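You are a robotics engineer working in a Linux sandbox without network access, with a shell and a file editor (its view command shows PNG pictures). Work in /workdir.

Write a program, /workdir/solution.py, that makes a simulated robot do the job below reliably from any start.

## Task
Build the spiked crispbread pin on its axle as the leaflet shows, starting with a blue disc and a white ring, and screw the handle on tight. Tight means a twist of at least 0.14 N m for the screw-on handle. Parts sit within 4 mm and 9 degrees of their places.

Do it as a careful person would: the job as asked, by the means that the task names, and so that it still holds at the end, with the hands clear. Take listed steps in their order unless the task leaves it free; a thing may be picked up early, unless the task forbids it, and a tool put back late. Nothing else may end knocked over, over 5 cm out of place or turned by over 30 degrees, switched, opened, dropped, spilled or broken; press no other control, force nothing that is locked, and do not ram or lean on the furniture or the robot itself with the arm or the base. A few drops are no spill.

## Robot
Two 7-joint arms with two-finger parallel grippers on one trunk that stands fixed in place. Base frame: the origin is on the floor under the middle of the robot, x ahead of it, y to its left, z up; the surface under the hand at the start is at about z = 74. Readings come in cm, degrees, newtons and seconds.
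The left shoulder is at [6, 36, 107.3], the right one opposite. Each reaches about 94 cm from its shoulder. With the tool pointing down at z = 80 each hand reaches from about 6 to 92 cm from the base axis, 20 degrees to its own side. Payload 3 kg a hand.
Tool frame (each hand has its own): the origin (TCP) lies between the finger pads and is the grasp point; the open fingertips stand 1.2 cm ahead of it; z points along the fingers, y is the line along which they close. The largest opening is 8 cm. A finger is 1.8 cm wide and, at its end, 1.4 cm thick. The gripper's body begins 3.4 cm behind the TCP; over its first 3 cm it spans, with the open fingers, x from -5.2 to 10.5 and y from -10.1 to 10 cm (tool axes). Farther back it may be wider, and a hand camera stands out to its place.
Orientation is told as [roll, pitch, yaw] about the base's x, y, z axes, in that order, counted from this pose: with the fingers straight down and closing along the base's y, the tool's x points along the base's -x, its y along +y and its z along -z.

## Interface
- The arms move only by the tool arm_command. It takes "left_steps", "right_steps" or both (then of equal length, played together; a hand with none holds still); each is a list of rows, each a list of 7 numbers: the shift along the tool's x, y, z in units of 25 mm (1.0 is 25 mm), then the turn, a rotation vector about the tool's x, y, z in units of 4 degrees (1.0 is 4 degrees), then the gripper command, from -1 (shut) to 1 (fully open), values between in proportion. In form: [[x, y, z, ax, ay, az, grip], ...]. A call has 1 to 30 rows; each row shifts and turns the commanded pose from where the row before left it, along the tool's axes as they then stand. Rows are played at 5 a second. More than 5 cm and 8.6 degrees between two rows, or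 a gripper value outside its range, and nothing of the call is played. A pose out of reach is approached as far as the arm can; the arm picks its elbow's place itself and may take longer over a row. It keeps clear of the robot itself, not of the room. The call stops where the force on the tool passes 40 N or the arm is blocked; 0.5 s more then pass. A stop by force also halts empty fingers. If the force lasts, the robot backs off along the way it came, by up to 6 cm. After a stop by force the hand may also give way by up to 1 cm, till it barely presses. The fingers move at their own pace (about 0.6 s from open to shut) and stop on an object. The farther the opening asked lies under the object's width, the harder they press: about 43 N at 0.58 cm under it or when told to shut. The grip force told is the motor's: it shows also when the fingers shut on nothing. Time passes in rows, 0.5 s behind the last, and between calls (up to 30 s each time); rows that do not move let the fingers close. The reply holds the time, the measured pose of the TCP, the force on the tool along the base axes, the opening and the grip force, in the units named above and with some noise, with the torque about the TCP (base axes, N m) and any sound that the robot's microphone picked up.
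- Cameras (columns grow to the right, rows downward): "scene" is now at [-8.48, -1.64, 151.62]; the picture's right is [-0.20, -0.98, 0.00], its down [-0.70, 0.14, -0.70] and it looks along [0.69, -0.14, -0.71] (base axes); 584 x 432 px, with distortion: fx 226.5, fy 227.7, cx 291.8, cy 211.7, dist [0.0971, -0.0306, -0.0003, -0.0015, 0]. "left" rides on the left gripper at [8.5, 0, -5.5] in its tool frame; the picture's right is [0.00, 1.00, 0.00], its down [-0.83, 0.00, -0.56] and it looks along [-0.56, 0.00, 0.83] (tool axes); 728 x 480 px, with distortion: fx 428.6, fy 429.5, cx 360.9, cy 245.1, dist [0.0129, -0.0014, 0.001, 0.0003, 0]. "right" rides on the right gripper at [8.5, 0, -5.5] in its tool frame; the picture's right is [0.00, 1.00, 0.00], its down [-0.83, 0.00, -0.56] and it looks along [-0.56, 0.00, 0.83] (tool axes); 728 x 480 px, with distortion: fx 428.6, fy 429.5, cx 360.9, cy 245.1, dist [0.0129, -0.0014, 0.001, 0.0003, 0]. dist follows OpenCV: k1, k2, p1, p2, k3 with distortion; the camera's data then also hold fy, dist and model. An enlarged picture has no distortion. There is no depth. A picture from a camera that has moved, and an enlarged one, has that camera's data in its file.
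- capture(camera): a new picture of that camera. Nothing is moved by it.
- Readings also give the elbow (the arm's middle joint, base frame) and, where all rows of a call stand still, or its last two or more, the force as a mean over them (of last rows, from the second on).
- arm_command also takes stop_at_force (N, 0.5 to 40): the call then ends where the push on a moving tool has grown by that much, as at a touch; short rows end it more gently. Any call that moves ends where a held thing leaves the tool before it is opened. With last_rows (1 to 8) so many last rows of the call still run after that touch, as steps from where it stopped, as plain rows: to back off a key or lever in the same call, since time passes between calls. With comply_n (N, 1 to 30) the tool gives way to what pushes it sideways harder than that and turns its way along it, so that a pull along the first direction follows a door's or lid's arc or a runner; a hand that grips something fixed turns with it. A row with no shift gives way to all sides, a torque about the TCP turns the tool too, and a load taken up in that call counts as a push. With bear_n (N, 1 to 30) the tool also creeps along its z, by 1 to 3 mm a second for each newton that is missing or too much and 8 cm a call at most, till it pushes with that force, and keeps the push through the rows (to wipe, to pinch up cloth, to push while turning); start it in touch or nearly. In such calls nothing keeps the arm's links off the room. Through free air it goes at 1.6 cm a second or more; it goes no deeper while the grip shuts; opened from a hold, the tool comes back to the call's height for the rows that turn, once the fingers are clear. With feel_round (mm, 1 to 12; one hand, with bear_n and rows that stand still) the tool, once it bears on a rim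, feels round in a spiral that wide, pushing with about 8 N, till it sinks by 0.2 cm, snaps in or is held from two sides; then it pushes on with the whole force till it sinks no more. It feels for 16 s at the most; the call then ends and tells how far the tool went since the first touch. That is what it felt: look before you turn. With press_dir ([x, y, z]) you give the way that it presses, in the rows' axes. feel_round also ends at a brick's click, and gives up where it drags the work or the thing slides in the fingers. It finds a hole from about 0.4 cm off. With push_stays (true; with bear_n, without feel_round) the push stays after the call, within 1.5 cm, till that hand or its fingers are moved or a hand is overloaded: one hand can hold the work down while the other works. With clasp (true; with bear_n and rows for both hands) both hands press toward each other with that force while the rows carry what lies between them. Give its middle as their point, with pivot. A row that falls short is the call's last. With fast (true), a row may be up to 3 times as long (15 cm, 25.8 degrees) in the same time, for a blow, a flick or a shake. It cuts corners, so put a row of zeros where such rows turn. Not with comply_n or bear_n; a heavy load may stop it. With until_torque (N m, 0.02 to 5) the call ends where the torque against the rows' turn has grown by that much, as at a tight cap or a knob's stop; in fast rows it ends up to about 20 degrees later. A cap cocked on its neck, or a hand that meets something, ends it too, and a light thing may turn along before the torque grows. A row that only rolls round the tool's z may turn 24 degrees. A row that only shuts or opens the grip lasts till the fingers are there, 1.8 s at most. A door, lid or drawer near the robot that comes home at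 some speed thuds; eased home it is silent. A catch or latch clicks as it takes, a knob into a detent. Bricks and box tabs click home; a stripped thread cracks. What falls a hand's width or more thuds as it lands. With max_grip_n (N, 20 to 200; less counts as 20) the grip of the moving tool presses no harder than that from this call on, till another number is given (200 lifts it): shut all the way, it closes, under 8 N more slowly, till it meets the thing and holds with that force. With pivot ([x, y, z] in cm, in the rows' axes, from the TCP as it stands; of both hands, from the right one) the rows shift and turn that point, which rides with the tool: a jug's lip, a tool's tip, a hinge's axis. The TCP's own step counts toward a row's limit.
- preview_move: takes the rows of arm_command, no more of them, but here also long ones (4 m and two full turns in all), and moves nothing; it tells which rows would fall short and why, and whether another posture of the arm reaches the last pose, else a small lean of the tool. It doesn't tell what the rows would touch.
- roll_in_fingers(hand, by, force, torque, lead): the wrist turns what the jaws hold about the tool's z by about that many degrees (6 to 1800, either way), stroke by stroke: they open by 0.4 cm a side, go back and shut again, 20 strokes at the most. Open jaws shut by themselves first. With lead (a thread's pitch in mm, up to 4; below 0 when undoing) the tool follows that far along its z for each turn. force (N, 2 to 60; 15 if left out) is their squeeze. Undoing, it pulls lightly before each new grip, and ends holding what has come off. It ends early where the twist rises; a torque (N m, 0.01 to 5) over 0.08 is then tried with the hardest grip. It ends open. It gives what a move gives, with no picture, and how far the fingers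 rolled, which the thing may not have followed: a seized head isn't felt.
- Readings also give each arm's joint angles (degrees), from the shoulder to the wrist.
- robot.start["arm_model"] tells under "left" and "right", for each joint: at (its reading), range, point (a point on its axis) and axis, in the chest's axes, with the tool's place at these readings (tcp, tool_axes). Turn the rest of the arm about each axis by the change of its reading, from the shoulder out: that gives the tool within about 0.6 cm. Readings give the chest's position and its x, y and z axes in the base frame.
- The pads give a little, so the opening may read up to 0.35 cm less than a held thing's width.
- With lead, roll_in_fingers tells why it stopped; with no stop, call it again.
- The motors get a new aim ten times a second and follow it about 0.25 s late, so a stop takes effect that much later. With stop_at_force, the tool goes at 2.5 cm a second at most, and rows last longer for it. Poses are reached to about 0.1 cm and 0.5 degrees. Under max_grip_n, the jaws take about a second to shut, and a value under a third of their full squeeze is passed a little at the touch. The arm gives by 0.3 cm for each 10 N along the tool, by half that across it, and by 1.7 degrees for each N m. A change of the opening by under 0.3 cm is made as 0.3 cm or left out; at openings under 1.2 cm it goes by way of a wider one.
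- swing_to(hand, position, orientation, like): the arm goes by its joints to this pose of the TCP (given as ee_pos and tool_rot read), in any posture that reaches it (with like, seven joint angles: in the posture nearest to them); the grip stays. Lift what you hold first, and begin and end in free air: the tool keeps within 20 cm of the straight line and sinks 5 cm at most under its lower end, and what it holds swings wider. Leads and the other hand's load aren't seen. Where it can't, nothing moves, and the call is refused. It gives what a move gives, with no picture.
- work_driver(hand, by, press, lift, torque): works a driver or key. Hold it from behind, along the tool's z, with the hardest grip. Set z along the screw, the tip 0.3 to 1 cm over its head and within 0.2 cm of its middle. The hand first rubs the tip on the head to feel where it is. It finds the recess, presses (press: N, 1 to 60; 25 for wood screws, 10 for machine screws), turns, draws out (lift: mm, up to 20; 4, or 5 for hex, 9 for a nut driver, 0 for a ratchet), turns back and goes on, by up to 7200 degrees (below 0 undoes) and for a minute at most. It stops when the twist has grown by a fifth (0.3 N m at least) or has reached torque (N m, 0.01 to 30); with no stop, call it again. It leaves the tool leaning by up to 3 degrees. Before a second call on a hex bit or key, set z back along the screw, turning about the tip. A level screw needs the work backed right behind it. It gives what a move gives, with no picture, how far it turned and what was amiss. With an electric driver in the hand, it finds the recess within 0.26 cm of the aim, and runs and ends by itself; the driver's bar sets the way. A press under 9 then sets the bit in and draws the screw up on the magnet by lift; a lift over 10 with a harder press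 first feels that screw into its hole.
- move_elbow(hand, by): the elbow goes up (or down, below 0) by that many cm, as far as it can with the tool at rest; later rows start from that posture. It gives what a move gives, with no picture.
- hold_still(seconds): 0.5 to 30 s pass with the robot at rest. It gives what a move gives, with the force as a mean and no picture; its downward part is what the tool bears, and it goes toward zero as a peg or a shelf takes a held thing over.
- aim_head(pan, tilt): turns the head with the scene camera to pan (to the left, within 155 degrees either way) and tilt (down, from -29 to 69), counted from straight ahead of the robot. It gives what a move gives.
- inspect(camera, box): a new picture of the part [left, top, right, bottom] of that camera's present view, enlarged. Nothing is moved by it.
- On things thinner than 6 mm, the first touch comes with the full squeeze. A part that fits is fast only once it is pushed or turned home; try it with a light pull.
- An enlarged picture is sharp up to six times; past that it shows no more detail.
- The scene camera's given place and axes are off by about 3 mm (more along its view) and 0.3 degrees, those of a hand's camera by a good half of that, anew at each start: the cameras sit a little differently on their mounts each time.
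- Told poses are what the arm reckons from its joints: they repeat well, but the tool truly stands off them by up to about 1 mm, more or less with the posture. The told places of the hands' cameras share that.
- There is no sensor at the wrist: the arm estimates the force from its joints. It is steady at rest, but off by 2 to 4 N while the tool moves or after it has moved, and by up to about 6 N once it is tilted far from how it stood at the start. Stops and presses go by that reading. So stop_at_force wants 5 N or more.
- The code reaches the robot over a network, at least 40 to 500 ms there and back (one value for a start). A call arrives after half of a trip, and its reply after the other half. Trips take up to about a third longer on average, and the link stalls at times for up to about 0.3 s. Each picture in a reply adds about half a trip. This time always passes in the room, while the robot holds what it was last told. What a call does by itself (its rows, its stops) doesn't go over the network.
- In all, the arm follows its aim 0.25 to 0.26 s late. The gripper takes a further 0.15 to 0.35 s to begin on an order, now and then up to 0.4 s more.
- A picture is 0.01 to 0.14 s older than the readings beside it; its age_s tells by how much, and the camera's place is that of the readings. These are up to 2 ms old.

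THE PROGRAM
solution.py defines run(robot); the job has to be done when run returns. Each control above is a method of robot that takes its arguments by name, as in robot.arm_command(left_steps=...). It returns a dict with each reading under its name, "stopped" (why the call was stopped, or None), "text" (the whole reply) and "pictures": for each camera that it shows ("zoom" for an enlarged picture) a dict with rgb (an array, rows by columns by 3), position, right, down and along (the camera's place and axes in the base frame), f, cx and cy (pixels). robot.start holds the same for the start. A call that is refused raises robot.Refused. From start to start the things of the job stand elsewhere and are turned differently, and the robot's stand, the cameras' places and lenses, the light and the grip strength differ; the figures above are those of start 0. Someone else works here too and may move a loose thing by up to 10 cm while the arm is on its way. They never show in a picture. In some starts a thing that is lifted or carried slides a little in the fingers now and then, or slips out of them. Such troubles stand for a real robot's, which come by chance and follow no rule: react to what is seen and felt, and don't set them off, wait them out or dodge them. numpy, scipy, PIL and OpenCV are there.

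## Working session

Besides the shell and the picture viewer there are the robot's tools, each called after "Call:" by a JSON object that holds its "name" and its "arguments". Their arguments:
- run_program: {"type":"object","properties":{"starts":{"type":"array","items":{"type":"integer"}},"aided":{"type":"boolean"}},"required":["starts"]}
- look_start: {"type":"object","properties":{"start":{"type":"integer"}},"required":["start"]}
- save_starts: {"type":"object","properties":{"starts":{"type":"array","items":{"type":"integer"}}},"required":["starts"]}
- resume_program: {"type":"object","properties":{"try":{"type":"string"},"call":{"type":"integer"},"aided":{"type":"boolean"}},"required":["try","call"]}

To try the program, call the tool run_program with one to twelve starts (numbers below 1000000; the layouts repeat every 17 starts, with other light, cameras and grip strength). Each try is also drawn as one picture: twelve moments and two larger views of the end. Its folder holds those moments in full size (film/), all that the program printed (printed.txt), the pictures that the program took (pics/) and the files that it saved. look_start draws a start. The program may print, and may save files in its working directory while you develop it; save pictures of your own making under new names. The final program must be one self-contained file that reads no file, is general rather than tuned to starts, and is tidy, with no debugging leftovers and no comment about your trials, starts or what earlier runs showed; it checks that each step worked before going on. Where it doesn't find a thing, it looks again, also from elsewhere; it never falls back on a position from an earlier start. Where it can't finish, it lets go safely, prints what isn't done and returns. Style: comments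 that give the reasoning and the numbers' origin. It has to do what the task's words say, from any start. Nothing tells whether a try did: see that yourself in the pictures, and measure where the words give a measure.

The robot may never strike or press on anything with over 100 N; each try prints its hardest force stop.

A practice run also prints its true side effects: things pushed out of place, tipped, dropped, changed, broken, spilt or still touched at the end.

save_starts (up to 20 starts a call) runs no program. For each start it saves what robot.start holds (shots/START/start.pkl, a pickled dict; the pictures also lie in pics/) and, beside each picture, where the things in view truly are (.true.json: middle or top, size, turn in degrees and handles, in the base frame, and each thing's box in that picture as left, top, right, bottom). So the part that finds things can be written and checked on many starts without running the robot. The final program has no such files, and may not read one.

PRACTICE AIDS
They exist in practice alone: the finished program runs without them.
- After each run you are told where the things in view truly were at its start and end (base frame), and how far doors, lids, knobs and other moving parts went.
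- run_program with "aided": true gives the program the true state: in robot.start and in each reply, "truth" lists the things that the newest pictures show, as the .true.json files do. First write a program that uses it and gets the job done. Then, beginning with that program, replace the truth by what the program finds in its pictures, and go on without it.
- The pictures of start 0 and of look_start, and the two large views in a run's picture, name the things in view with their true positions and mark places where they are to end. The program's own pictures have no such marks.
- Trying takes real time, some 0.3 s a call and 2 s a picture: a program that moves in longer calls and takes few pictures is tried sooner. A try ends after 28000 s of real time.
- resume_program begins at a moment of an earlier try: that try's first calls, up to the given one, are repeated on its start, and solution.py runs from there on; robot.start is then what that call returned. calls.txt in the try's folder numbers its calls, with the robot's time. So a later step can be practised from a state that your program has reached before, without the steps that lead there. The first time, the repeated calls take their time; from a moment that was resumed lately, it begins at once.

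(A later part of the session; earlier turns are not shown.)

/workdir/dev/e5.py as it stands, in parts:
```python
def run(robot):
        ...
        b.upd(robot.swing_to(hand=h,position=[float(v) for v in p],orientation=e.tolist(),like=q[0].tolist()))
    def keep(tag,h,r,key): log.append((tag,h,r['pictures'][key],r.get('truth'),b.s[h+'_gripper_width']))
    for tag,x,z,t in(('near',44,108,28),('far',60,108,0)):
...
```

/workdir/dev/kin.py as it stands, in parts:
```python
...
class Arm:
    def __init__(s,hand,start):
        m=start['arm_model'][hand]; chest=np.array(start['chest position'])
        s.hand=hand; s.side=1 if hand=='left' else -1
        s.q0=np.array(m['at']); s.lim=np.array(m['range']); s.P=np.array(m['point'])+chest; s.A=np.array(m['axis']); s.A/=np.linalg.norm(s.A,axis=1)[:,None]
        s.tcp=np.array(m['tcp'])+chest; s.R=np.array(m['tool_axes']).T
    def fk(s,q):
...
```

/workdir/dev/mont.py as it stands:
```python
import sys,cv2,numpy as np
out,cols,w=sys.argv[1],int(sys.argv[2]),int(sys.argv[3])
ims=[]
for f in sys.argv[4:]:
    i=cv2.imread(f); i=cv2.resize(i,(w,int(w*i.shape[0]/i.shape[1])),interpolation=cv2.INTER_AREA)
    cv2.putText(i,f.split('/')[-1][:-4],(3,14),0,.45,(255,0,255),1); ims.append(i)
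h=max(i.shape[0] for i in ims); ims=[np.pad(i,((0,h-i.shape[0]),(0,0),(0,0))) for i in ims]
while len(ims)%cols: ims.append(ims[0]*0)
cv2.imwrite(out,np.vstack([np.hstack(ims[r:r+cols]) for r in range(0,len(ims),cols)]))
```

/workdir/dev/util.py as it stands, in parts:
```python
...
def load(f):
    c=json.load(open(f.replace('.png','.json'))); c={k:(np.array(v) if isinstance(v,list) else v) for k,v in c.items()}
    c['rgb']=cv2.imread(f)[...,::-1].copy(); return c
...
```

View /workdir/pics/m1.png

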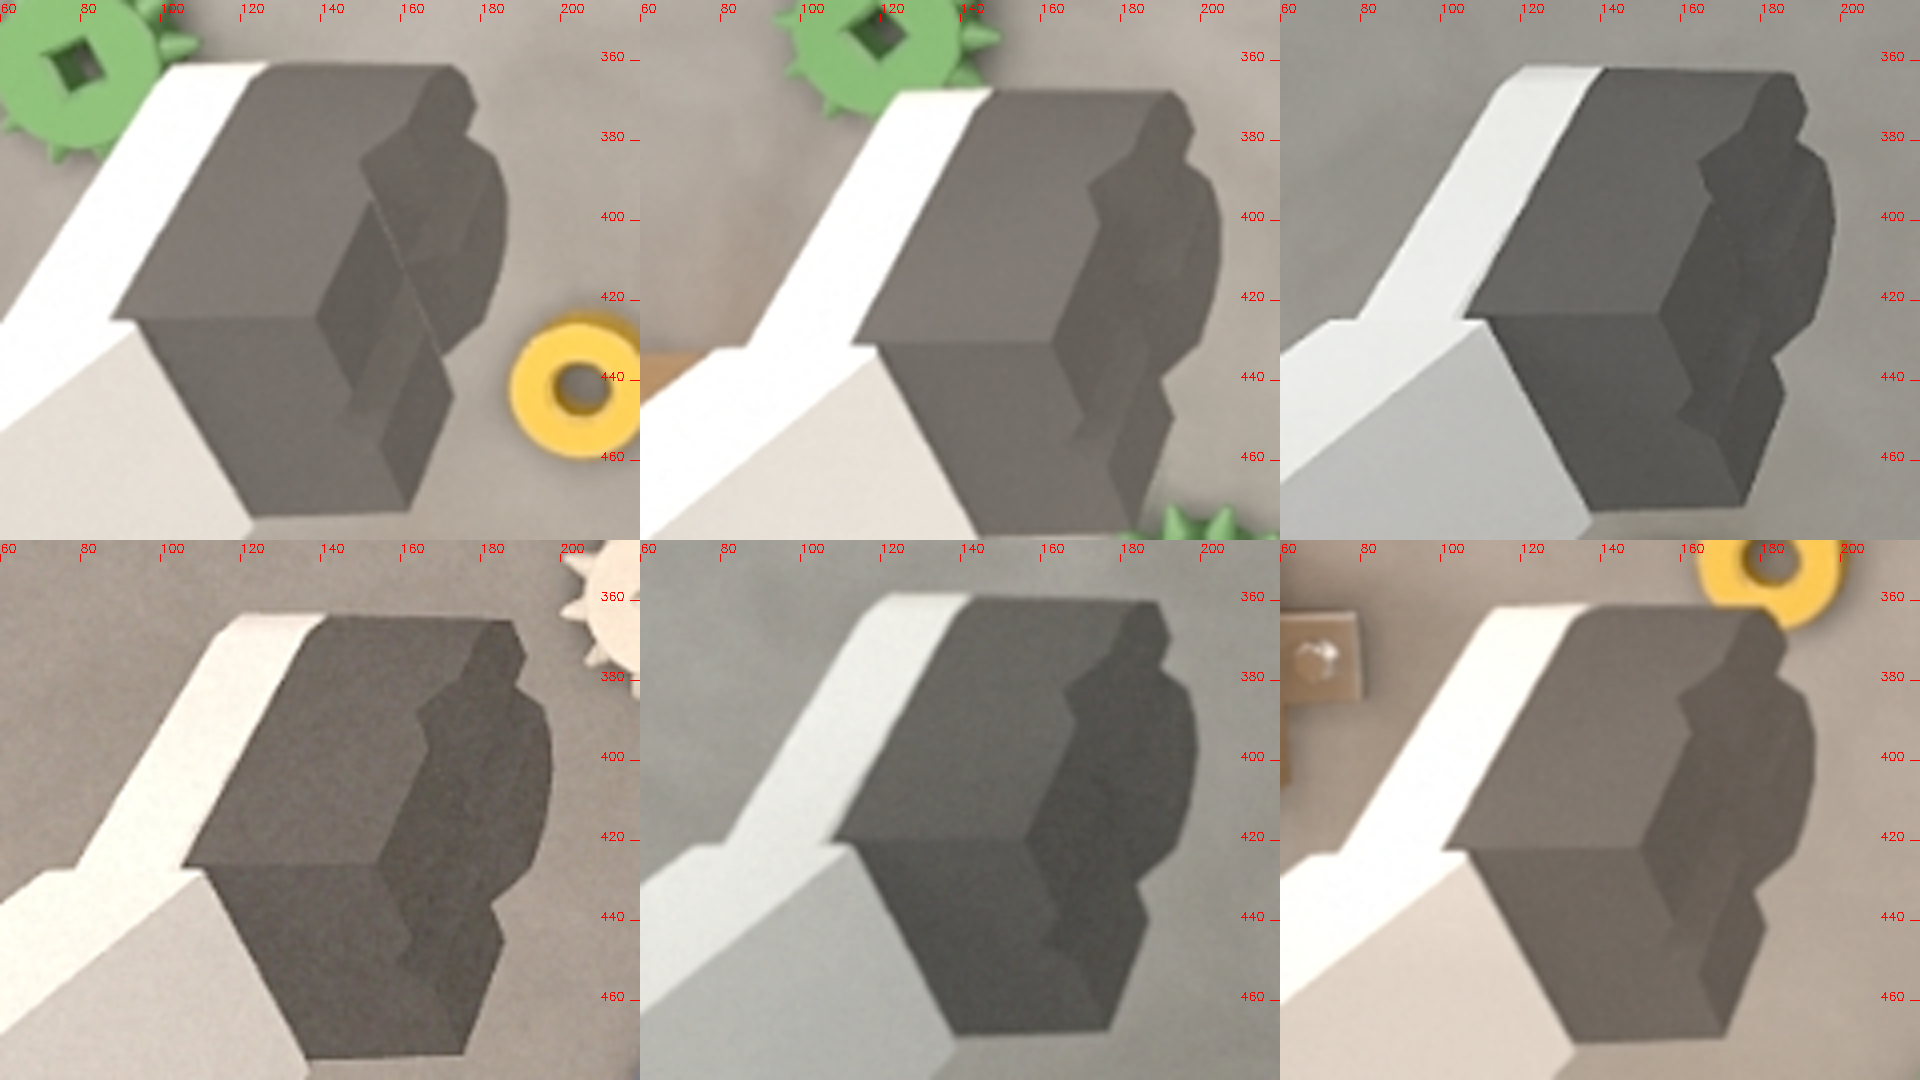

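```bash
cd /workdir && python3 dev/mont.py pics/m2.png 3 640 runs/005_start3/pics/0{28,33,38,42}_zoom.png runs/003_start3/pics/0{08,14,19,24,27,30,36,40}_zoom.png
```

```text
(no output)
```

View /workdir/pics/m2.png

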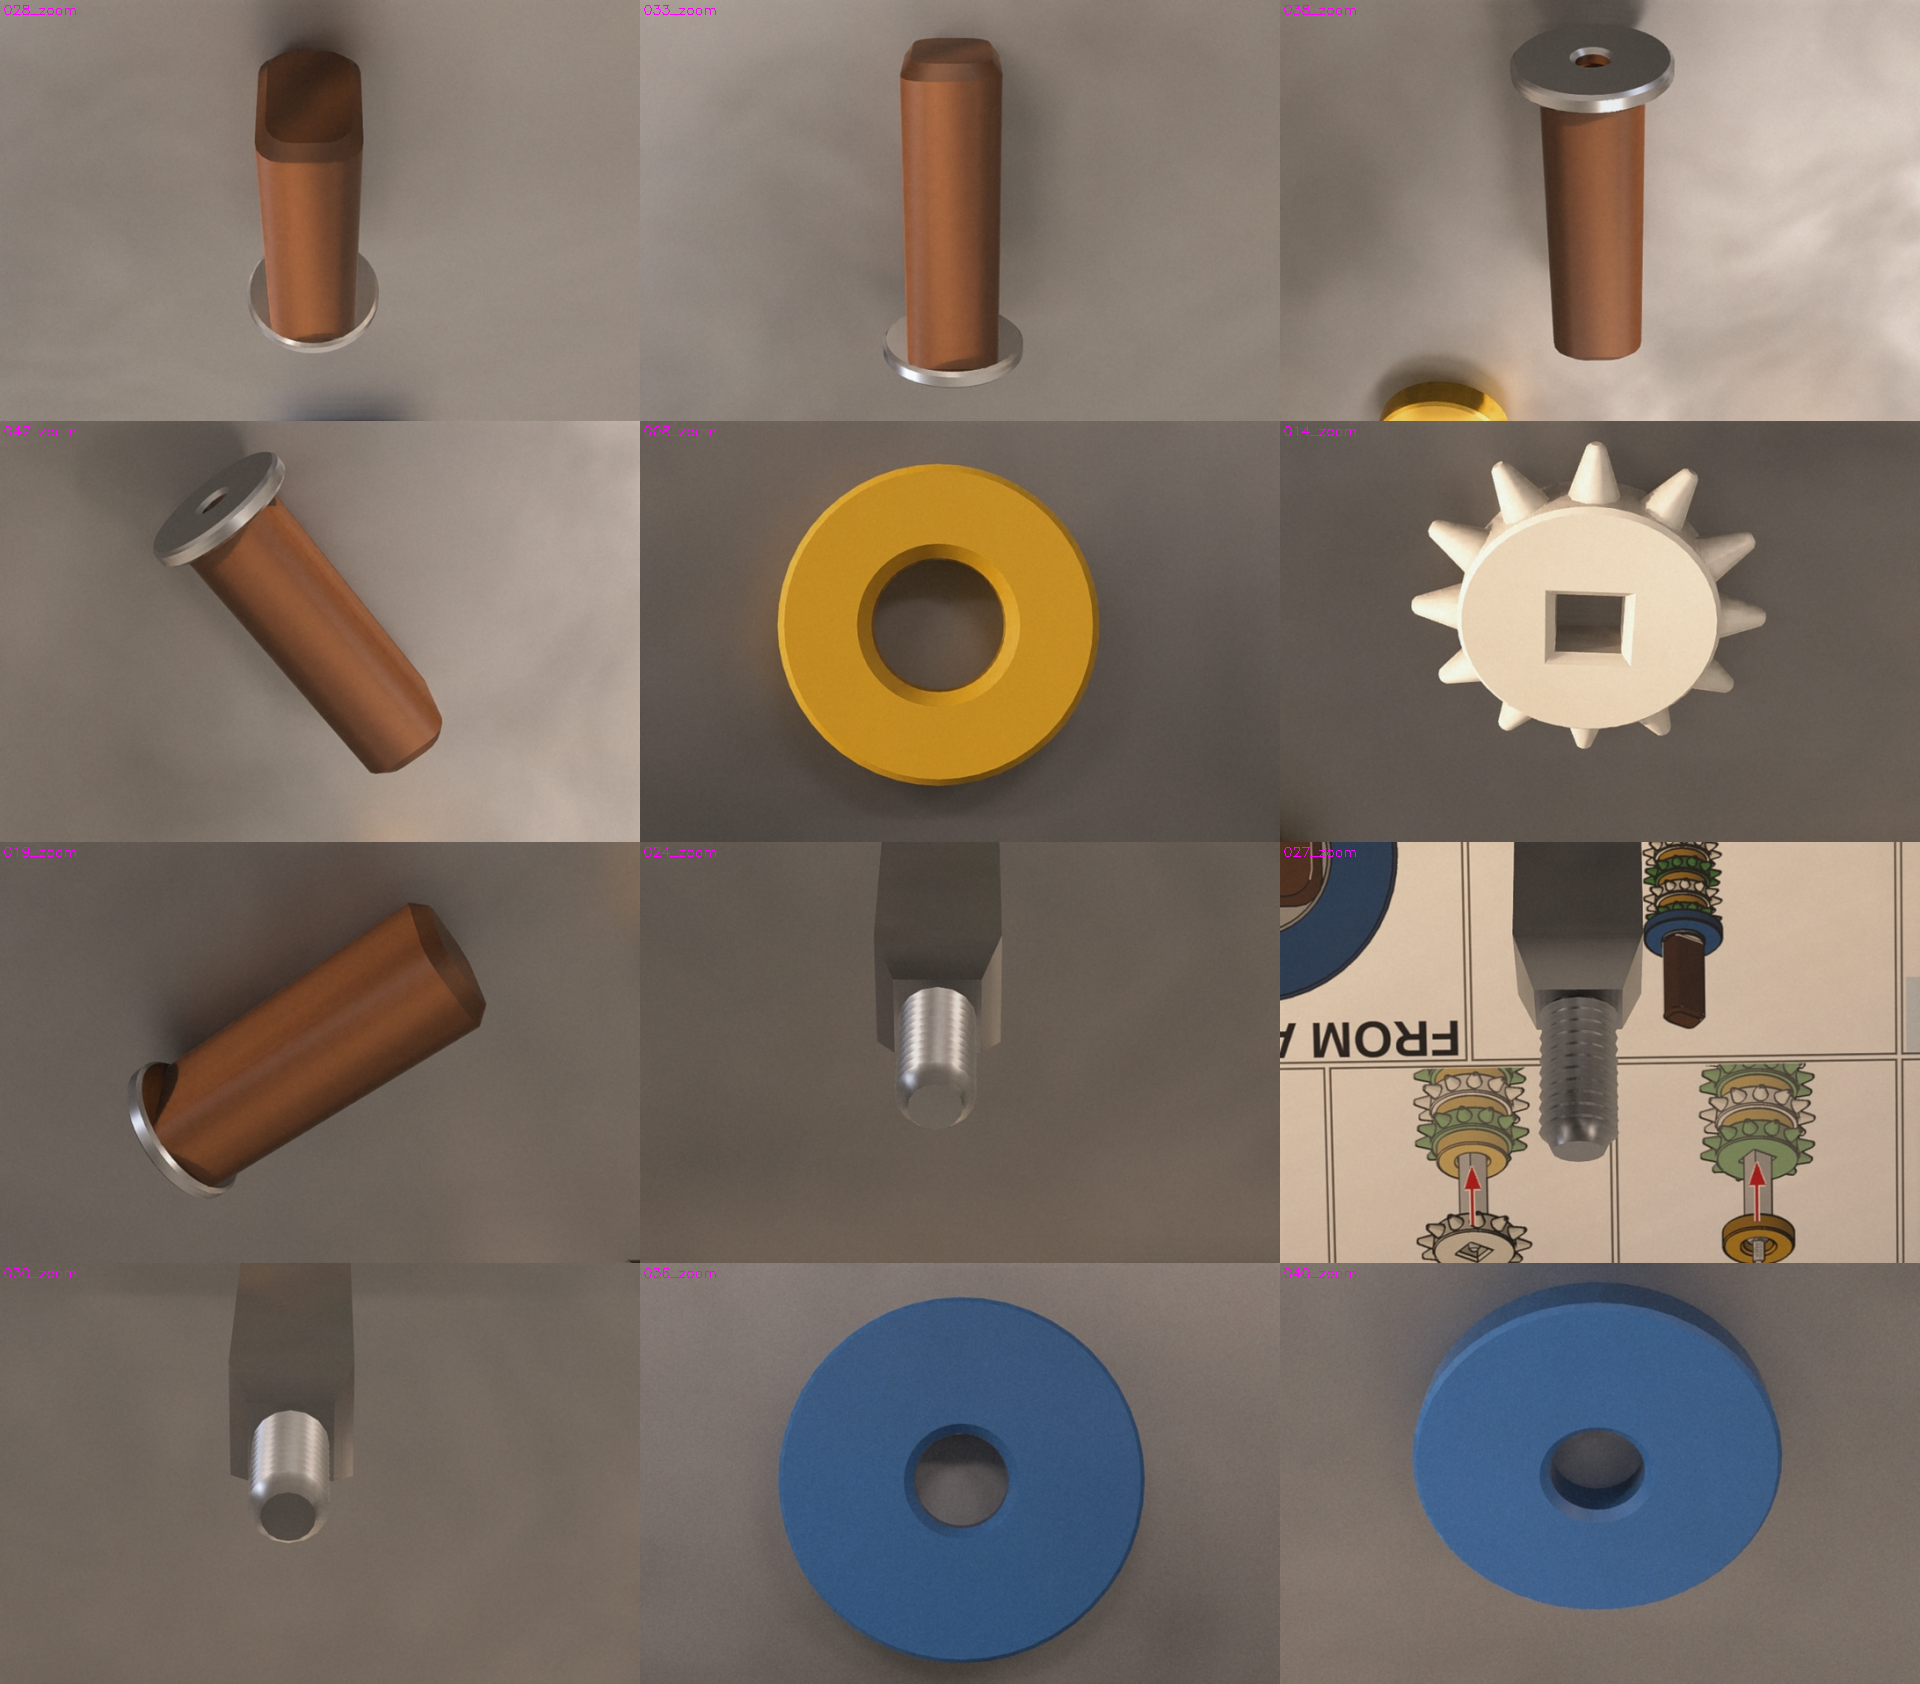

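```bash
cd /workdir && cat > dev/p1.py <<'E'
"""Builds the spiked crispbread pin on its axle and screws the handle on.

The hand cameras find the stand, the leaflet and the loose parts by fitting the
parts' outlines to the edges in the pictures. Each part is gripped from above,
measured in the fingers and threaded onto the axle. Parts that no upright hand
can get at are first dragged or carried into the open. The handle is stood on
its ferrule, taken again from above and screwed on in half turns.

Units: cm, degrees, N, N m. Places are in the base frame unless said otherwise.
"""
import itertools
from dataclasses import dataclass

import cv2
import numpy as np
from scipy import ndimage
from scipy.spatial.transform import Rotation

# ---------------------------------------------------------------- the job

# The leaflet's steps, from the collar upward; the handle follows.
ORDER = ["disc", "white", "spacer", "green", "spacer", "white", "spacer",
         "green", "spacer", "white", "spacer", "green", "disc"]
RINGS = ("white", "green")

# Sizes of the kit, measured in close-up pictures.
RADIUS = {"disc": 2.9, "spacer": 1.8, "white": 2.9, "green": 2.9, "handle": 1.6}
THICK = {"disc": 0.9, "spacer": 0.9, "white": 1.1, "green": 1.1}
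HUB = 2.1                                 # radius of a ring without its spikes
FIRST_SPIKE = {"white": 0, "green": 15}   # from a flat of the square hole; 12 spikes
HANDLE_LENGTH, HANDLE_FLATS, HANDLE_BROAD = 7.0, 2.0, 2.8
BLOCK = np.array([3.5, 4.0, 5.0])         # the stand's half depth, half width, height
TABS = np.array([1.2, 6.2, 0.6])          # its two bolted tabs, likewise
COLLAR_TOP, SHAFT_TOP, STUD_TOP = 7.8, 20.4, 22.0     # over the table
LEAFLET_WIDTH, LEAFLET_HEIGHT, LEAFLET_LEAN = 42.0, 29.0, 0.32

TABLE = 74.0                              # given with the robot; felt anew at each grasp
WORK_AREA = (26, 100, -57, 57)            # x and y of the table top that the arms cover

# ---------------------------------------------------------------- poses

X, Y, Z = np.eye(3)
FINGERS_DOWN = np.diag([-1.0, 1.0, -1.0])   # the tool's axes at roll, pitch, yaw 0


def turn(axis, degrees):
    """Rotation matrix, or a stack of them for an array of angles."""
    return Rotation.from_rotvec(np.multiply.outer(np.radians(degrees), axis)).as_matrix()


def tool_axes(yaw, tilt=0.0):
    """Fingers down, turned by yaw; a positive tilt raises the camera's side."""
    return turn(Z, yaw) @ turn(Y, tilt) @ FINGERS_DOWN


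def times(matrices, vectors):
    return (matrices @ vectors[..., None])[..., 0]


def length(vectors):
    return np.linalg.norm(vectors, axis=-1)


def azimuth(vector):
    return np.degrees(np.arctan2(vector[..., 1], vector[..., 0]))


def wrap(angle, period):
    return (angle + period / 2) % period - period / 2


def grid(*axes):
    """All combinations of the given values, one flat array for each argument."""
    return [a.ravel() for a in np.meshgrid(*axes, indexing="ij")]


@dataclass
class Pose:
    p: np.ndarray
    R: np.ndarray

    def __call__(self, points):
        return points @ self.R.T + self.p

    def __matmul__(self, other):
        return Pose(self(other.p), self.R @ other.R)

    def __add__(self, shift):
        return Pose(self.p + shift, self.R)

    def inverse(self):
        return Pose(-self.p @ self.R, self.R.T)

    def turn_to(self, other):
        """Rotation vector (degrees, own axes) that leads to the other pose."""
        return Rotation.from_matrix(self.R.T @ other.R).as_rotvec(degrees=True)

    def toward(self, other, share):
        rotation = Rotation.from_rotvec(share * self.turn_to(other), degrees=True)
        return Pose(self.p + share * (other.p - self.p), self.R @ rotation.as_matrix())


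def level(x, y, z, yaw=0.0):
    return Pose(np.array([x, y, z], float), turn(Z, yaw))

# ---------------------------------------------------------------- shapes


@dataclass
class Shape:
    solids: list        # convex pieces, each as the points whose hull it is
    creases: list       # visible edges inside the silhouette, as chains of points


def circle(radius, z, count=48):
    a = np.linspace(0, 2 * np.pi, count + 1)
    return np.stack([radius * np.cos(a), radius * np.sin(a), np.full_like(a, z)], 1)


def square(half, z):
    return np.array([[1, 1, 0], [-1, 1, 0], [-1, -1, 0], [1, -1, 0], [1, 1, 0]]) * half + z * Z


def cuboid(xs, ys, zs):
    return np.array(list(itertools.product(xs, ys, zs)), float)


def puck(radius, low, high, chamfer=0.07):
    return np.vstack([circle(radius - chamfer, low), circle(radius, low + chamfer),
                      circle(radius, high - chamfer), circle(radius - chamfer, high)])


def ring_shape(kind):
    cone = np.vstack([circle(0.36, 2.08, 12), circle(0.13, 2.88, 12)]) @ turn(Y, 90).T
    spikes = [cone @ turn(Z, FIRST_SPIKE[kind] + a).T for a in range(0, 360, 30)]
    return Shape([puck(HUB, -0.55, 0.55)] + spikes, [circle(HUB - 0.03, 0.52)])


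def handle_shape():
    """Origin in the middle, z from the ferrule to the top, y across the flats."""
    def section(inset, z):
        corner = circle(0.75 - inset, z, 16)
        middles = cuboid((-0.65, 0.65), (-0.25, 0.25), (0,))
        return (corner + middles[:, None]).reshape(-1, 3)
    grip = np.vstack([section(0, -3.2), section(0, 3.1), section(0.2, 3.5)])
    return Shape([grip, puck(1.6, -3.5, -3.2, 0.04)], [])


def finger_solids(width):
    """The two fingers in the tool frame, a little larger than they are."""
    inner = width / 2 - 0.05
    one = [cuboid((-1, 1), (inner, inner + 1.55), (-0.7, 1.25)),
           np.vstack([cuboid((-1, 1), (inner + 0.8, inner + 1.7), (-0.6,)),
                      cuboid((-1.2, 1.2), (inner + 0.8, inner + 3.2), (-3.4,))])]
    return one + [solid * [1, -1, 1] for solid in one]


def pad_shape(width):
    """The borders of the black finger pads that the hand's own camera sees."""
    one = [np.array(line) + width / 2 * Y for line in PAD_BORDERS]
    return Shape([], one + [line * [1, -1, 1] for line in one])


PAD_BORDERS = [[(0.80, 0.15, 1.13), (0.80, 0.85, 1.13)],
               [(0.88, 0.97, 0.80), (0.88, 0.97, -0.40)],
               [(0.70, 0.86, -0.62), (-0.50, 0.86, -0.62)]]
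SHAPES = {"disc": Shape([puck(2.9, -0.45, 0.45)], []),
          "spacer": Shape([puck(1.8, -0.45, 0.45)], []),
          "white": ring_shape("white"), "green": ring_shape("green"),
          "handle": handle_shape()}
SQUARE_HOLE = Shape([], [square(0.70, 0.55), square(0.55, 0.40)])
BLOCK_TOP = square(BLOCK, 0) + BLOCK[2] * Z
STAND = Shape([BLOCK_TOP, puck(1.6, COLLAR_TOP - 0.3, COLLAR_TOP, 0.03),
               cuboid((-0.5, 0.5), (-0.5, 0.5), (COLLAR_TOP, SHAFT_TOP)),
               puck(0.3, SHAFT_TOP, STUD_TOP, 0.09)], [])

# ---------------------------------------------------------------- pictures


def inside(hull, points, margin):
    """Which points lie in the convex polygon grown by the margin (pixels)."""
    side = np.roll(hull, -1, 0) - hull
    outward = side[:, ::-1] * [1, -1] / np.maximum(length(side), 1e-9)[:, None]
    return (points @ outward.T - (hull * outward).sum(1)).max(1) < margin


class View:
    """An undistorted picture of a hand camera, with the camera's and the tool's pose."""

    def __init__(self, picture, told_mount, mount, width):
        self.tool = camera_pose(picture) @ told_mount.inverse()
        self.camera = self.tool @ mount
        self.width = width
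        self.f = picture["f"]
        self.centre = np.array([picture["cx"], picture["cy"]])
        lens = np.array([[self.f, 0, self.centre[0]], [0, self.f, self.centre[1]], [0, 0, 1]])
        real = lens.copy()
        real[1, 1] = picture.get("fy", self.f)
        self.size = picture["rgb"].shape[1::-1]
        maps = cv2.initUndistortRectifyMap(real, np.array(picture.get("dist", np.zeros(5))),
                                           None, lens, self.size, cv2.CV_32FC1)
        rgb = cv2.remap(picture["rgb"].astype(np.float32), *maps, cv2.INTER_LINEAR,
                        borderMode=cv2.BORDER_REPLICATE)
        # The table is grey and fills most of a picture: its colour is the colour cast.
        rgb = cv2.GaussianBlur(rgb, (0, 0), 0.7) + 4
        self.rgb = rgb / np.median(rgb / rgb.mean(2, keepdims=True), (0, 1))
        self.blinds = [self.hull(self.tool(solid)) for solid in finger_solids(width)]

    def depth(self, points):
        return np.maximum((points - self.camera.p) @ self.camera.R[:, 2], 0.5)

    def project(self, points):
        across = (points - self.camera.p) @ self.camera.R[:, :2]
        return self.centre + self.f * across / self.depth(points)[..., None]

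    def hull(self, points):
        return cv2.convexHull(self.project(points).astype(np.float32))[:, 0]

    def shows(self, pixels):
        seen = ((pixels > 3) & (pixels < np.array(self.size) - 4)).all(1)
        for blind in self.blinds:
            seen &= ~inside(blind, pixels, 1)
        return seen

    def sample(self, pixels):
        """Colours at a two-dimensional array of pixel places."""
        return cv2.remap(self.rgb, pixels.astype(np.float32), None, cv2.INTER_LINEAR,
                         borderMode=cv2.BORDER_REPLICATE)

    def outline(self, shape, pose, spacing=3.0):
        """Points (shape's frame) on the edges in view, their normals in the picture,
        and the share of the whole outline that they make up."""
        chains = []
        for solid in shape.solids:
            corners = cv2.convexHull(self.project(pose(solid)).astype(np.float32), returnPoints=False)[:, 0]
            chains.append(solid[np.append(corners, corners[0])])
        hulls = [self.project(pose(chain[:-1])) for chain in chains]
        points, normals = [], []
        for index, chain in enumerate(chains + shape.creases):
            steps = np.diff(self.project(pose(chain)), axis=0)
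            way = np.append(0, np.cumsum(length(steps) + 1e-9))
            at = np.arange(spacing / 2, min(way[-1], 3000), spacing)
            step = steps[np.searchsorted(way, at) - 1]
            spots = np.stack([np.interp(at, way, column) for column in chain.T], 1)
            free = np.ones(len(at), bool)
            if index < len(hulls):
                pixels = self.project(pose(spots))
                for hull in hulls[:index] + hulls[index + 1:]:
                    free &= ~inside(hull, pixels, 1)
            points.append(spots[free])
            normals.append((step[:, ::-1] * [1, -1] / length(step)[:, None])[free])
        points, normals = np.vstack(points), np.vstack(normals)
        seen = self.shows(self.project(pose(points)))
        return points[seen], normals[seen], seen.sum() / max(len(seen), 1)

    def contrast(self, pixels, normals, offsets):
        """Colour change per pixel along the normals, relative to the brightness there."""
        places = pixels[:, None] + normals[:, None] * offsets[..., None]
        before, after = (self.sample(places + way * normals[:, None]) for way in (-0.75, 0.75))
        change = after - before
        grey = change.mean(2, keepdims=True)
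        # Shadows change the brightness only, so a change of hue counts three times.
        size = length(grey + 3 * (change - grey)) / np.sqrt(3) / 1.5
        return size / (before.mean((1, 2))[:, None] + 20)


def camera_pose(picture):
    return Pose(np.array(picture["position"]),
                np.stack([picture["right"], picture["down"], picture["along"]], 1))


EDGE = 0.02     # contrast of an edge; grain and the table's marbling stay near 0.01


def fit(views, shape, guess, play, reach=0.3):
    """Moves the shape's outline onto the nearest edges in the views.

    play: how far (cm along, degrees about the base axes) the pose may be off the
    guess; 0 holds it. reach: how far (cm) from the outline an edge is looked for.
    Returns the pose and how well it is borne out, from 0 to 1.
    """
    play = np.append(play[:3], np.radians(play[3:]))
    pose, moved = guess, np.zeros(6)
    for span in reach * np.array([1, 0.7, 0.45, 0.3, 0.2]):
        rows, gaps, weights = [], [], []
        for view in views:
            points, normals, _ = view.outline(shape, pose)
            if len(points) < 12:
                continue
            points = pose(points)
            pixels, scale = view.project(points), view.f / view.depth(points)
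            steps = np.linspace(-1, 1, 25)
            limit = np.maximum(span * scale, 2.5)
            contrast = view.contrast(pixels, normals, limit[:, None] * steps)
            is_peak = (contrast[:, 1:-1] >= contrast[:, :-2]) & (contrast[:, 1:-1] > contrast[:, 2:])
            merit = is_peak * np.sqrt(contrast[:, 1:-1]) * (1 - 0.5 * steps[1:-1] ** 2)
            best = merit.argmax(1)
            found = merit.max(1) > 0
            gaps.append(steps[best + 1] * limit / scale)
            weights.append(found * np.minimum(contrast[np.arange(len(best)), best + 1] / (2 * EDGE), 1) ** 2)
            slope = ((pixels - view.centre) * normals).sum(1) / view.f
            push = np.column_stack([normals, -slope]) @ view.camera.R.T
            rows.append(np.hstack([push, np.cross(points - pose.p, push)]) * play)
        if not rows:
            return guess, 0.0
        rows, gaps, weights = np.vstack(rows), np.hstack(gaps), np.hstack(weights)
        # Neighbouring edge points err alike, so all of them count as 40 of 0.3 mm each.
        weights = weights * 40 / len(weights) / 0.03 ** 2
        step = np.zeros(6)
        for _ in range(5):
            robust = weights / (1 + ((gaps - rows @ step) / (0.4 * span)) ** 2) ** 2
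            step = np.linalg.solve((rows.T * robust) @ rows + np.eye(6), (rows.T * robust) @ gaps - moved)
        moved += step
        step *= play
        pose = Pose(pose.p + step[:3], Rotation.from_rotvec(step[3:]).as_matrix() @ pose.R)
    return pose, np.mean([support(view, shape, pose) for view in views])


def support(view, shape, pose):
    """Share of the outline in view that lies on an edge; 0 if most of it is hidden."""
    points, normals, share = view.outline(shape, pose)
    if share < 0.45:
        return 0.0
    offsets = np.tile(np.arange(-4.0, 5), (len(points), 1))
    contrast = view.contrast(view.project(pose(points)), normals, offsets)
    on, beside = contrast[:, 3:6].max(1), contrast[:, [0, 1, 7, 8]].mean(1)
    return np.mean(np.clip((on - beside) / EDGE, 0, 1))


def best_fit(view, shape, guesses, play, reach=0.3, keep=3):
    """Fits from the few most promising guesses and returns the best result."""
    guesses = sorted(guesses, key=lambda guess: -support(view, shape, guess))[:keep]
    return max((fit([view], shape, guess, play, reach) for guess in guesses), key=lambda result: result[1])


def true_mount(view):
    """The camera's pose in the tool frame, from where it sees its own finger pads.

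    The told mount is off by about 2 mm, more than a ring's spikes allow on the pads.
    """
    guesses = [view.tool + view.camera.R @ [a, b, 0] for a, b in zip(*grid(*[np.arange(-0.6, 0.61, 0.1)] * 2))]
    blinds, view.blinds = view.blinds, []
    tool, quality = best_fit(view, pad_shape(view.width), guesses, [0.3] * 3 + [0.25] * 3, reach=0.2)
    view.blinds = blinds
    return tool.inverse() @ view.camera, quality
E
cat > dev/ds.py <<'E'
import pickle,json,glob,sys,time
exec(open('/workdir/dev/p1.py').read())
def told_mount(st,h):
    m=st['arm_model'][h]; R=np.array(m['tool_axes']).T; U,_,V=np.linalg.svd(R)
    return Pose(np.array(st[h+'_ee_pos']),U@V).inverse()@camera_pose(st['pictures'][h])
def loadpic(f):
    c=json.load(open(f.replace('.png','.json'))); c={k:(np.array(v) if isinstance(v,list) else v) for k,v in c.items()}
    c['rgb']=cv2.imread(f)[...,::-1].copy(); return c
def draw(view,items,s=1,crop=None):
    im=np.clip(view.rgb,0,255).astype(np.uint8)[...,::-1]; im=cv2.resize(im,None,fx=s,fy=s,interpolation=cv2.INTER_CUBIC)
    for shape,pose,*txt in items:
        b,view.blinds=view.blinds,(view.blinds if shape.solids else [])
        pts,n,_=view.outline(shape,pose); view.blinds=b
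        for u in view.project(pose(pts)): cv2.circle(im,tuple(np.round((u+.5)*s-.5).astype(int)),0 if s<2 else 1,(255,0,255),-1)
        if txt: cv2.putText(im,txt[0],tuple(np.round(view.project(pose.p)*s).astype(int)),0,.45,(0,0,255),1)
    if crop: im=im[crop[1]*s:crop[3]*s,crop[0]*s:crop[2]*s]
    return im
def sheet(ims,cols,f='/workdir/pics/m1.png'):
    h=max(i.shape[0] for i in ims); w=max(i.shape[1] for i in ims); ims=[np.pad(i,((0,h-i.shape[0]),(0,w-i.shape[1]),(0,0))) for i in ims]
    while len(ims)%cols: ims.append(ims[0]*0)
    cv2.imwrite(f,np.vstack([np.hstack(ims[r:r+cols]) for r in range(0,len(ims),cols)]))
np.set_printoptions(precision=2,suppress=True,linewidth=170)
E
cat > /tmp/t1.py <<'E'
exec(open('/workdir/dev/ds.py').read())
ims=[];D=[]
for s in range(17):
    st=pickle.load(open(f'shots/{s}/start.pkl','rb'))
    for h in('left','right'):
        tm=told_mount(st,h); v=View(st['pictures'][h],tm,tm,st[h+'_gripper_width'])
        t=time.time(); m,q=true_mount(v); d=tm@m.inverse()
        D.append(np.r_[d.p,Rotation.from_matrix(d.R).as_rotvec(degrees=True),q,tm.p])
        v=View(st['pictures'][h],tm,m,st[h+'_gripper_width'])
        if len(ims)<4:
            im=draw(v,[(pad_shape(v.width),v.tool)],3)
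            for b in v.blinds: cv2.polylines(im,[(b*3).astype(np.int32)],True,(0,255,0))
            ims.append(im[1020:,100:2050])
D=np.array(D); print(D[:8]); print(D.mean(0),D.std(0),D[:,6].min(),time.time()-t); sheet(ims,1)
E
python3 /tmp/t1.py
```

```text
[[-0.32  0.19  0.32  0.11 -0.   -0.08  0.67  8.53  0.02 -5.51]
 [-0.18  0.09  0.07  0.06 -0.   -0.04  0.69  8.52 -0.05 -5.52]
 [-0.01  0.31  0.17 -0.1  -0.    0.08  0.69  8.49  0.02 -5.5 ]
 [ 0.06  0.23  0.15 -0.01  0.   -0.    0.78  8.57  0.02 -5.54]
 [-0.18  0.42  0.08  0.04 -0.01 -0.02  0.7   8.51 -0.01 -5.52]
 [ 0.04 -0.07 -0.14  0.08 -0.   -0.03  0.81  8.49  0.02 -5.55]
 [-0.1   0.06  0.03  0.05 -0.   -0.02  0.77  8.53  0.01 -5.55]
 [ 0.19 -0.54  0.02  0.02  0.   -0.02  0.66  8.53 -0.05 -5.53]]
[-0.01 -0.    0.05  0.01 -0.   -0.01  0.74  8.51  0.   -5.53] [0.14 0.2  0.09 0.07 0.   0.05 0.04 0.03 0.03 0.02] 0.6426307354778524 0.11577248573303223
```

View /workdir/pics/m1.png

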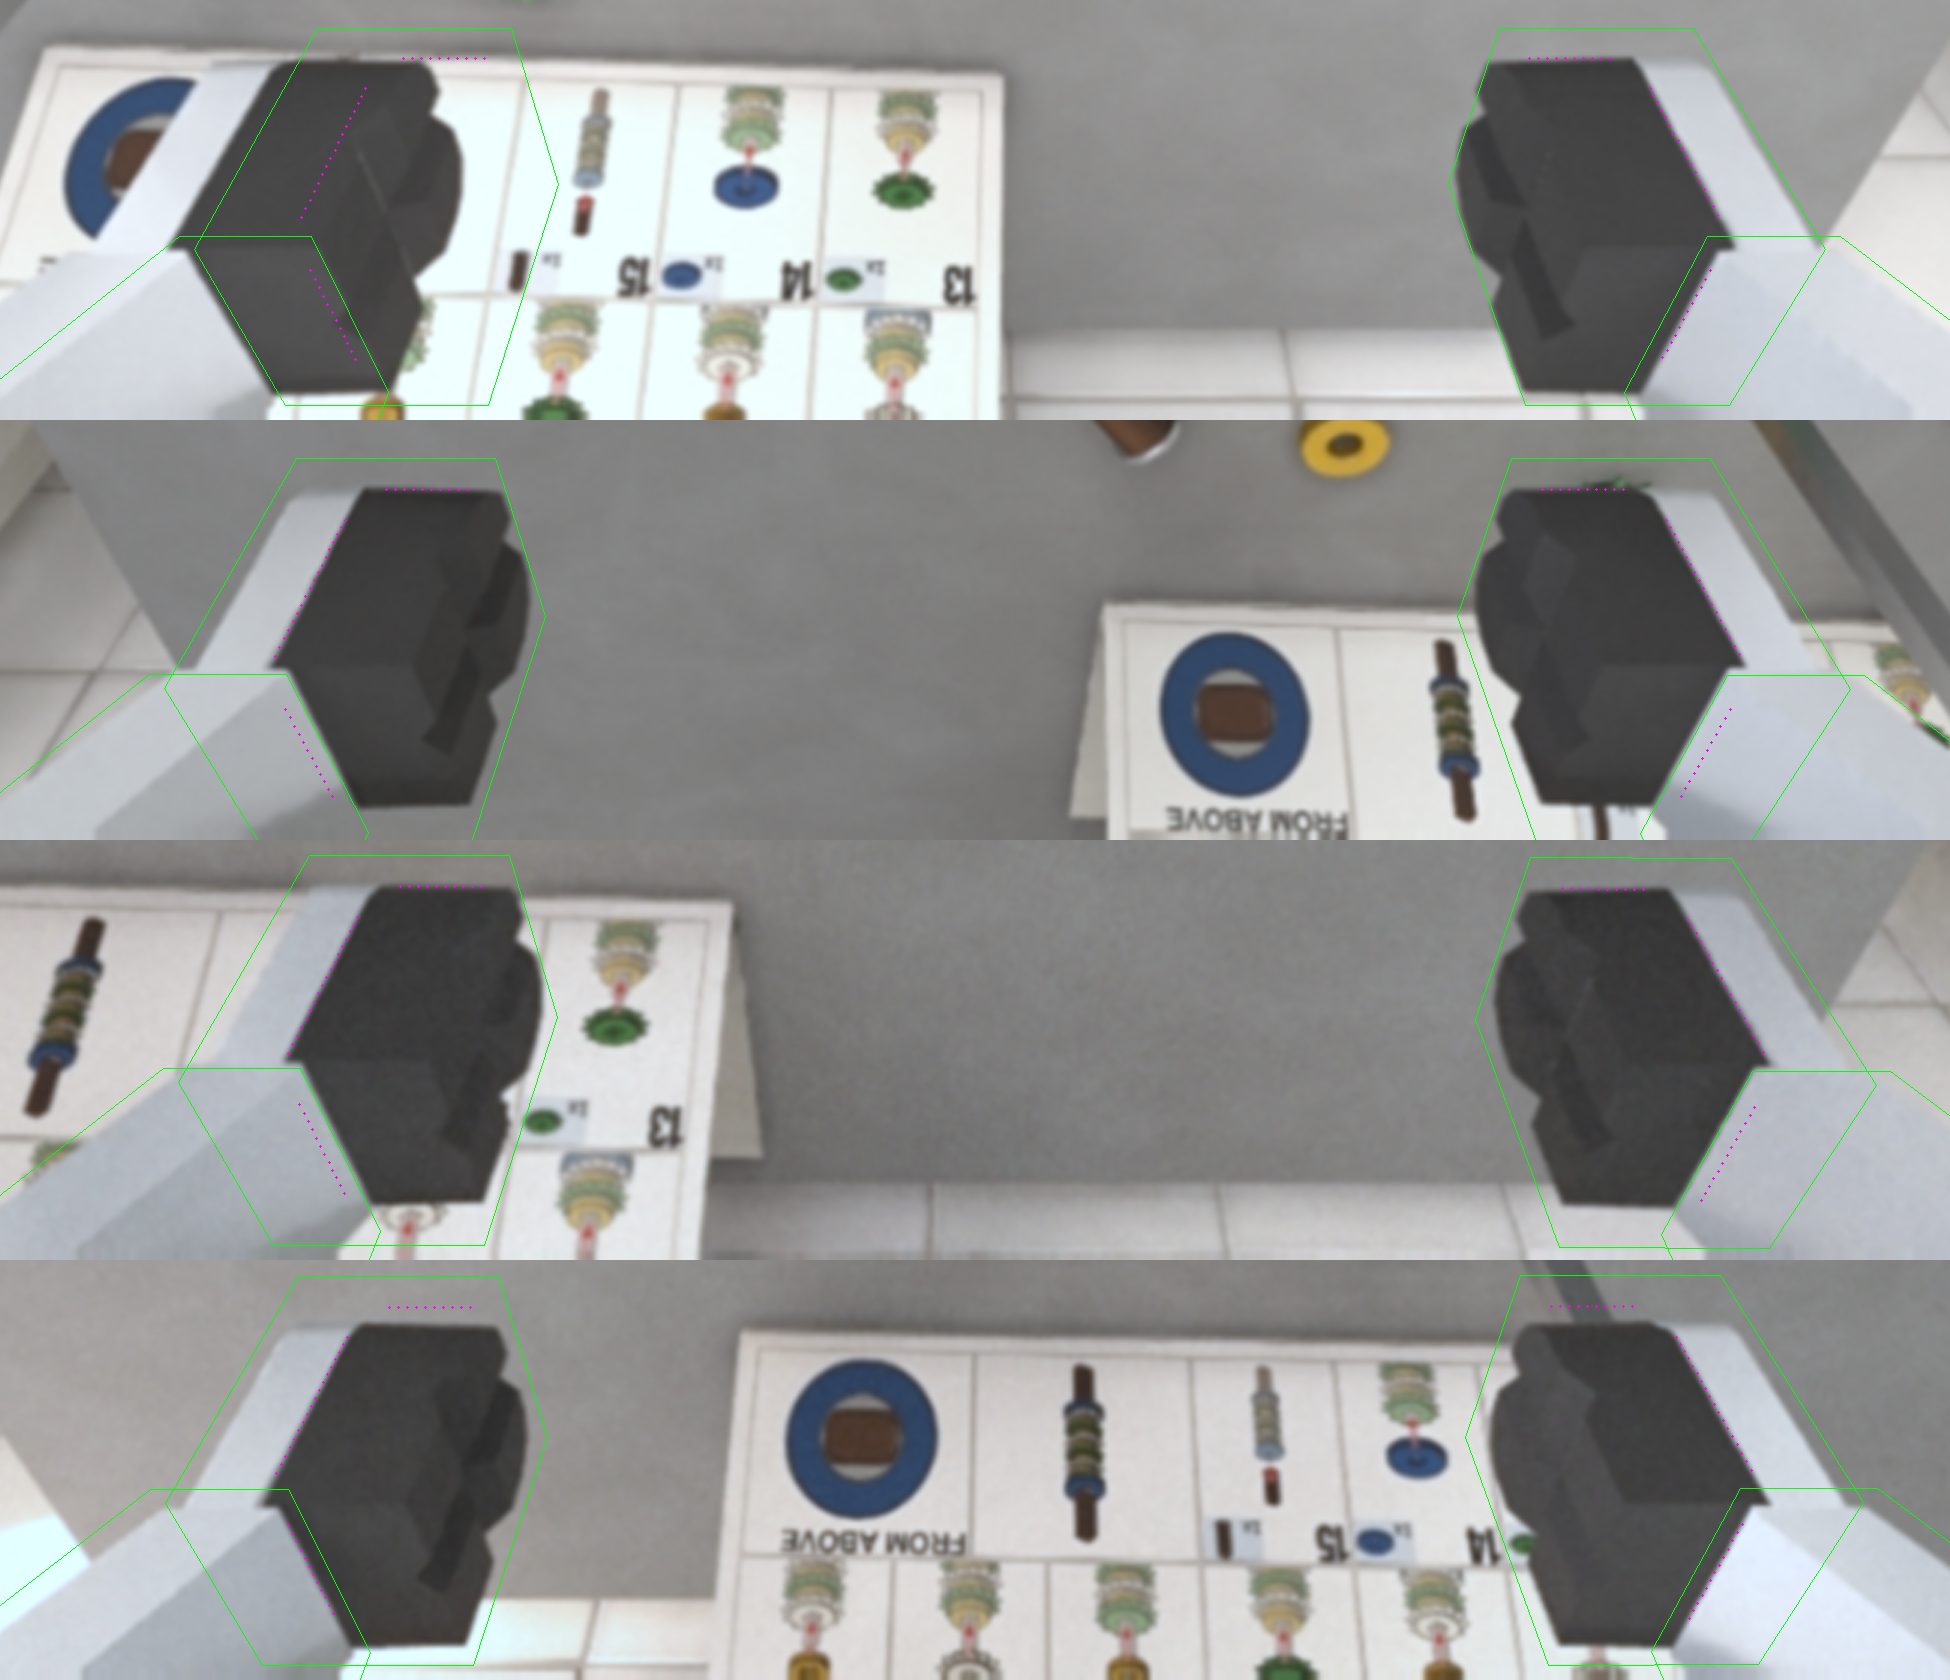

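```bash
cd /workdir && cat > /tmp/t2.py <<'E'
exec(open('/workdir/dev/ds.py').read())
# resample every finger into the nominal camera (f=1720), mirror the right finger, align, average
nom=Pose(np.array([8.5,0,-5.5]),np.eye(3))
TM=[];C=[]
for s in range(17):
    st=pickle.load(open(f'shots/{s}/start.pkl','rb'))
    for h in('left','right'):
        tm=told_mount(st,h); TM.append(np.c_[tm.R,tm.p]); v=View(st['pictures'][h],tm,tm,8)
        a,b=np.meshgrid(np.arange(-.72,-.28,1/1720),np.arange(.2,.6,1/1720))
        for sg in(1,-1):
            px=np.stack([v.centre[0]+v.f*a*sg,v.centre[1]+v.f*b],-1); C.append(v.sample(px).mean(2))
TM=np.mean(TM,0); print(np.round(TM,4).tolist())
def dark(c): return np.clip((c-70)/50,0,1).astype(np.float32)
ref=dark(C[2]); 
for it in range(2):
    S=[];A=[]
    for c in C:
        r=cv2.matchTemplate(dark(c),ref[90:-170,170:-120],cv2.TM_SQDIFF); j,i=np.unravel_index(r.argmin(),r.shape); S.append((i-170,j-90))
    S=np.array(S,float); m=S.mean(0); print(m,S.std(0))
    A=[cv2.warpAffine(c,np.float32([[1,0,m[0]-s[0]],[0,1,m[1]-s[1]]]),c.shape[::-1],borderMode=cv2.BORDER_REPLICATE) for c,s in zip(C,S)]
    avg=np.median(A,0); ref=dark(avg)
np.savez('/tmp/pad.npz',avg=avg,TM=TM)
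im=cv2.cvtColor(cv2.resize(np.clip(avg,0,255).astype(np.uint8),None,fx=2,fy=2),cv2.COLOR_GRAY2BGR)
for u in range(0,760,50): im[:,2*u:2*u+1][::4]=(0,0,255); cv2.putText(im,str(u),(2*u+2,12),0,.45,(0,0,255))
for u in range(0,680,50): im[2*u:2*u+1][:,::4]=(0,0,255); cv2.putText(im,str(u),(2,2*u-2),0,.45,(0,0,255))
cv2.imwrite('pics/m1.png',im)
E
python3 /tmp/t2.py
```

```text
[[-0.0001, -0.8269, -0.5624, 8.5136], [1.0, 0.0003, -0.0006, 0.0042], [0.0007, -0.5624, 0.8269, -5.5279]]
[-49.62  -1.26] [29.85 18.25]
[0.06 0.01] [28.41 18.54]
```

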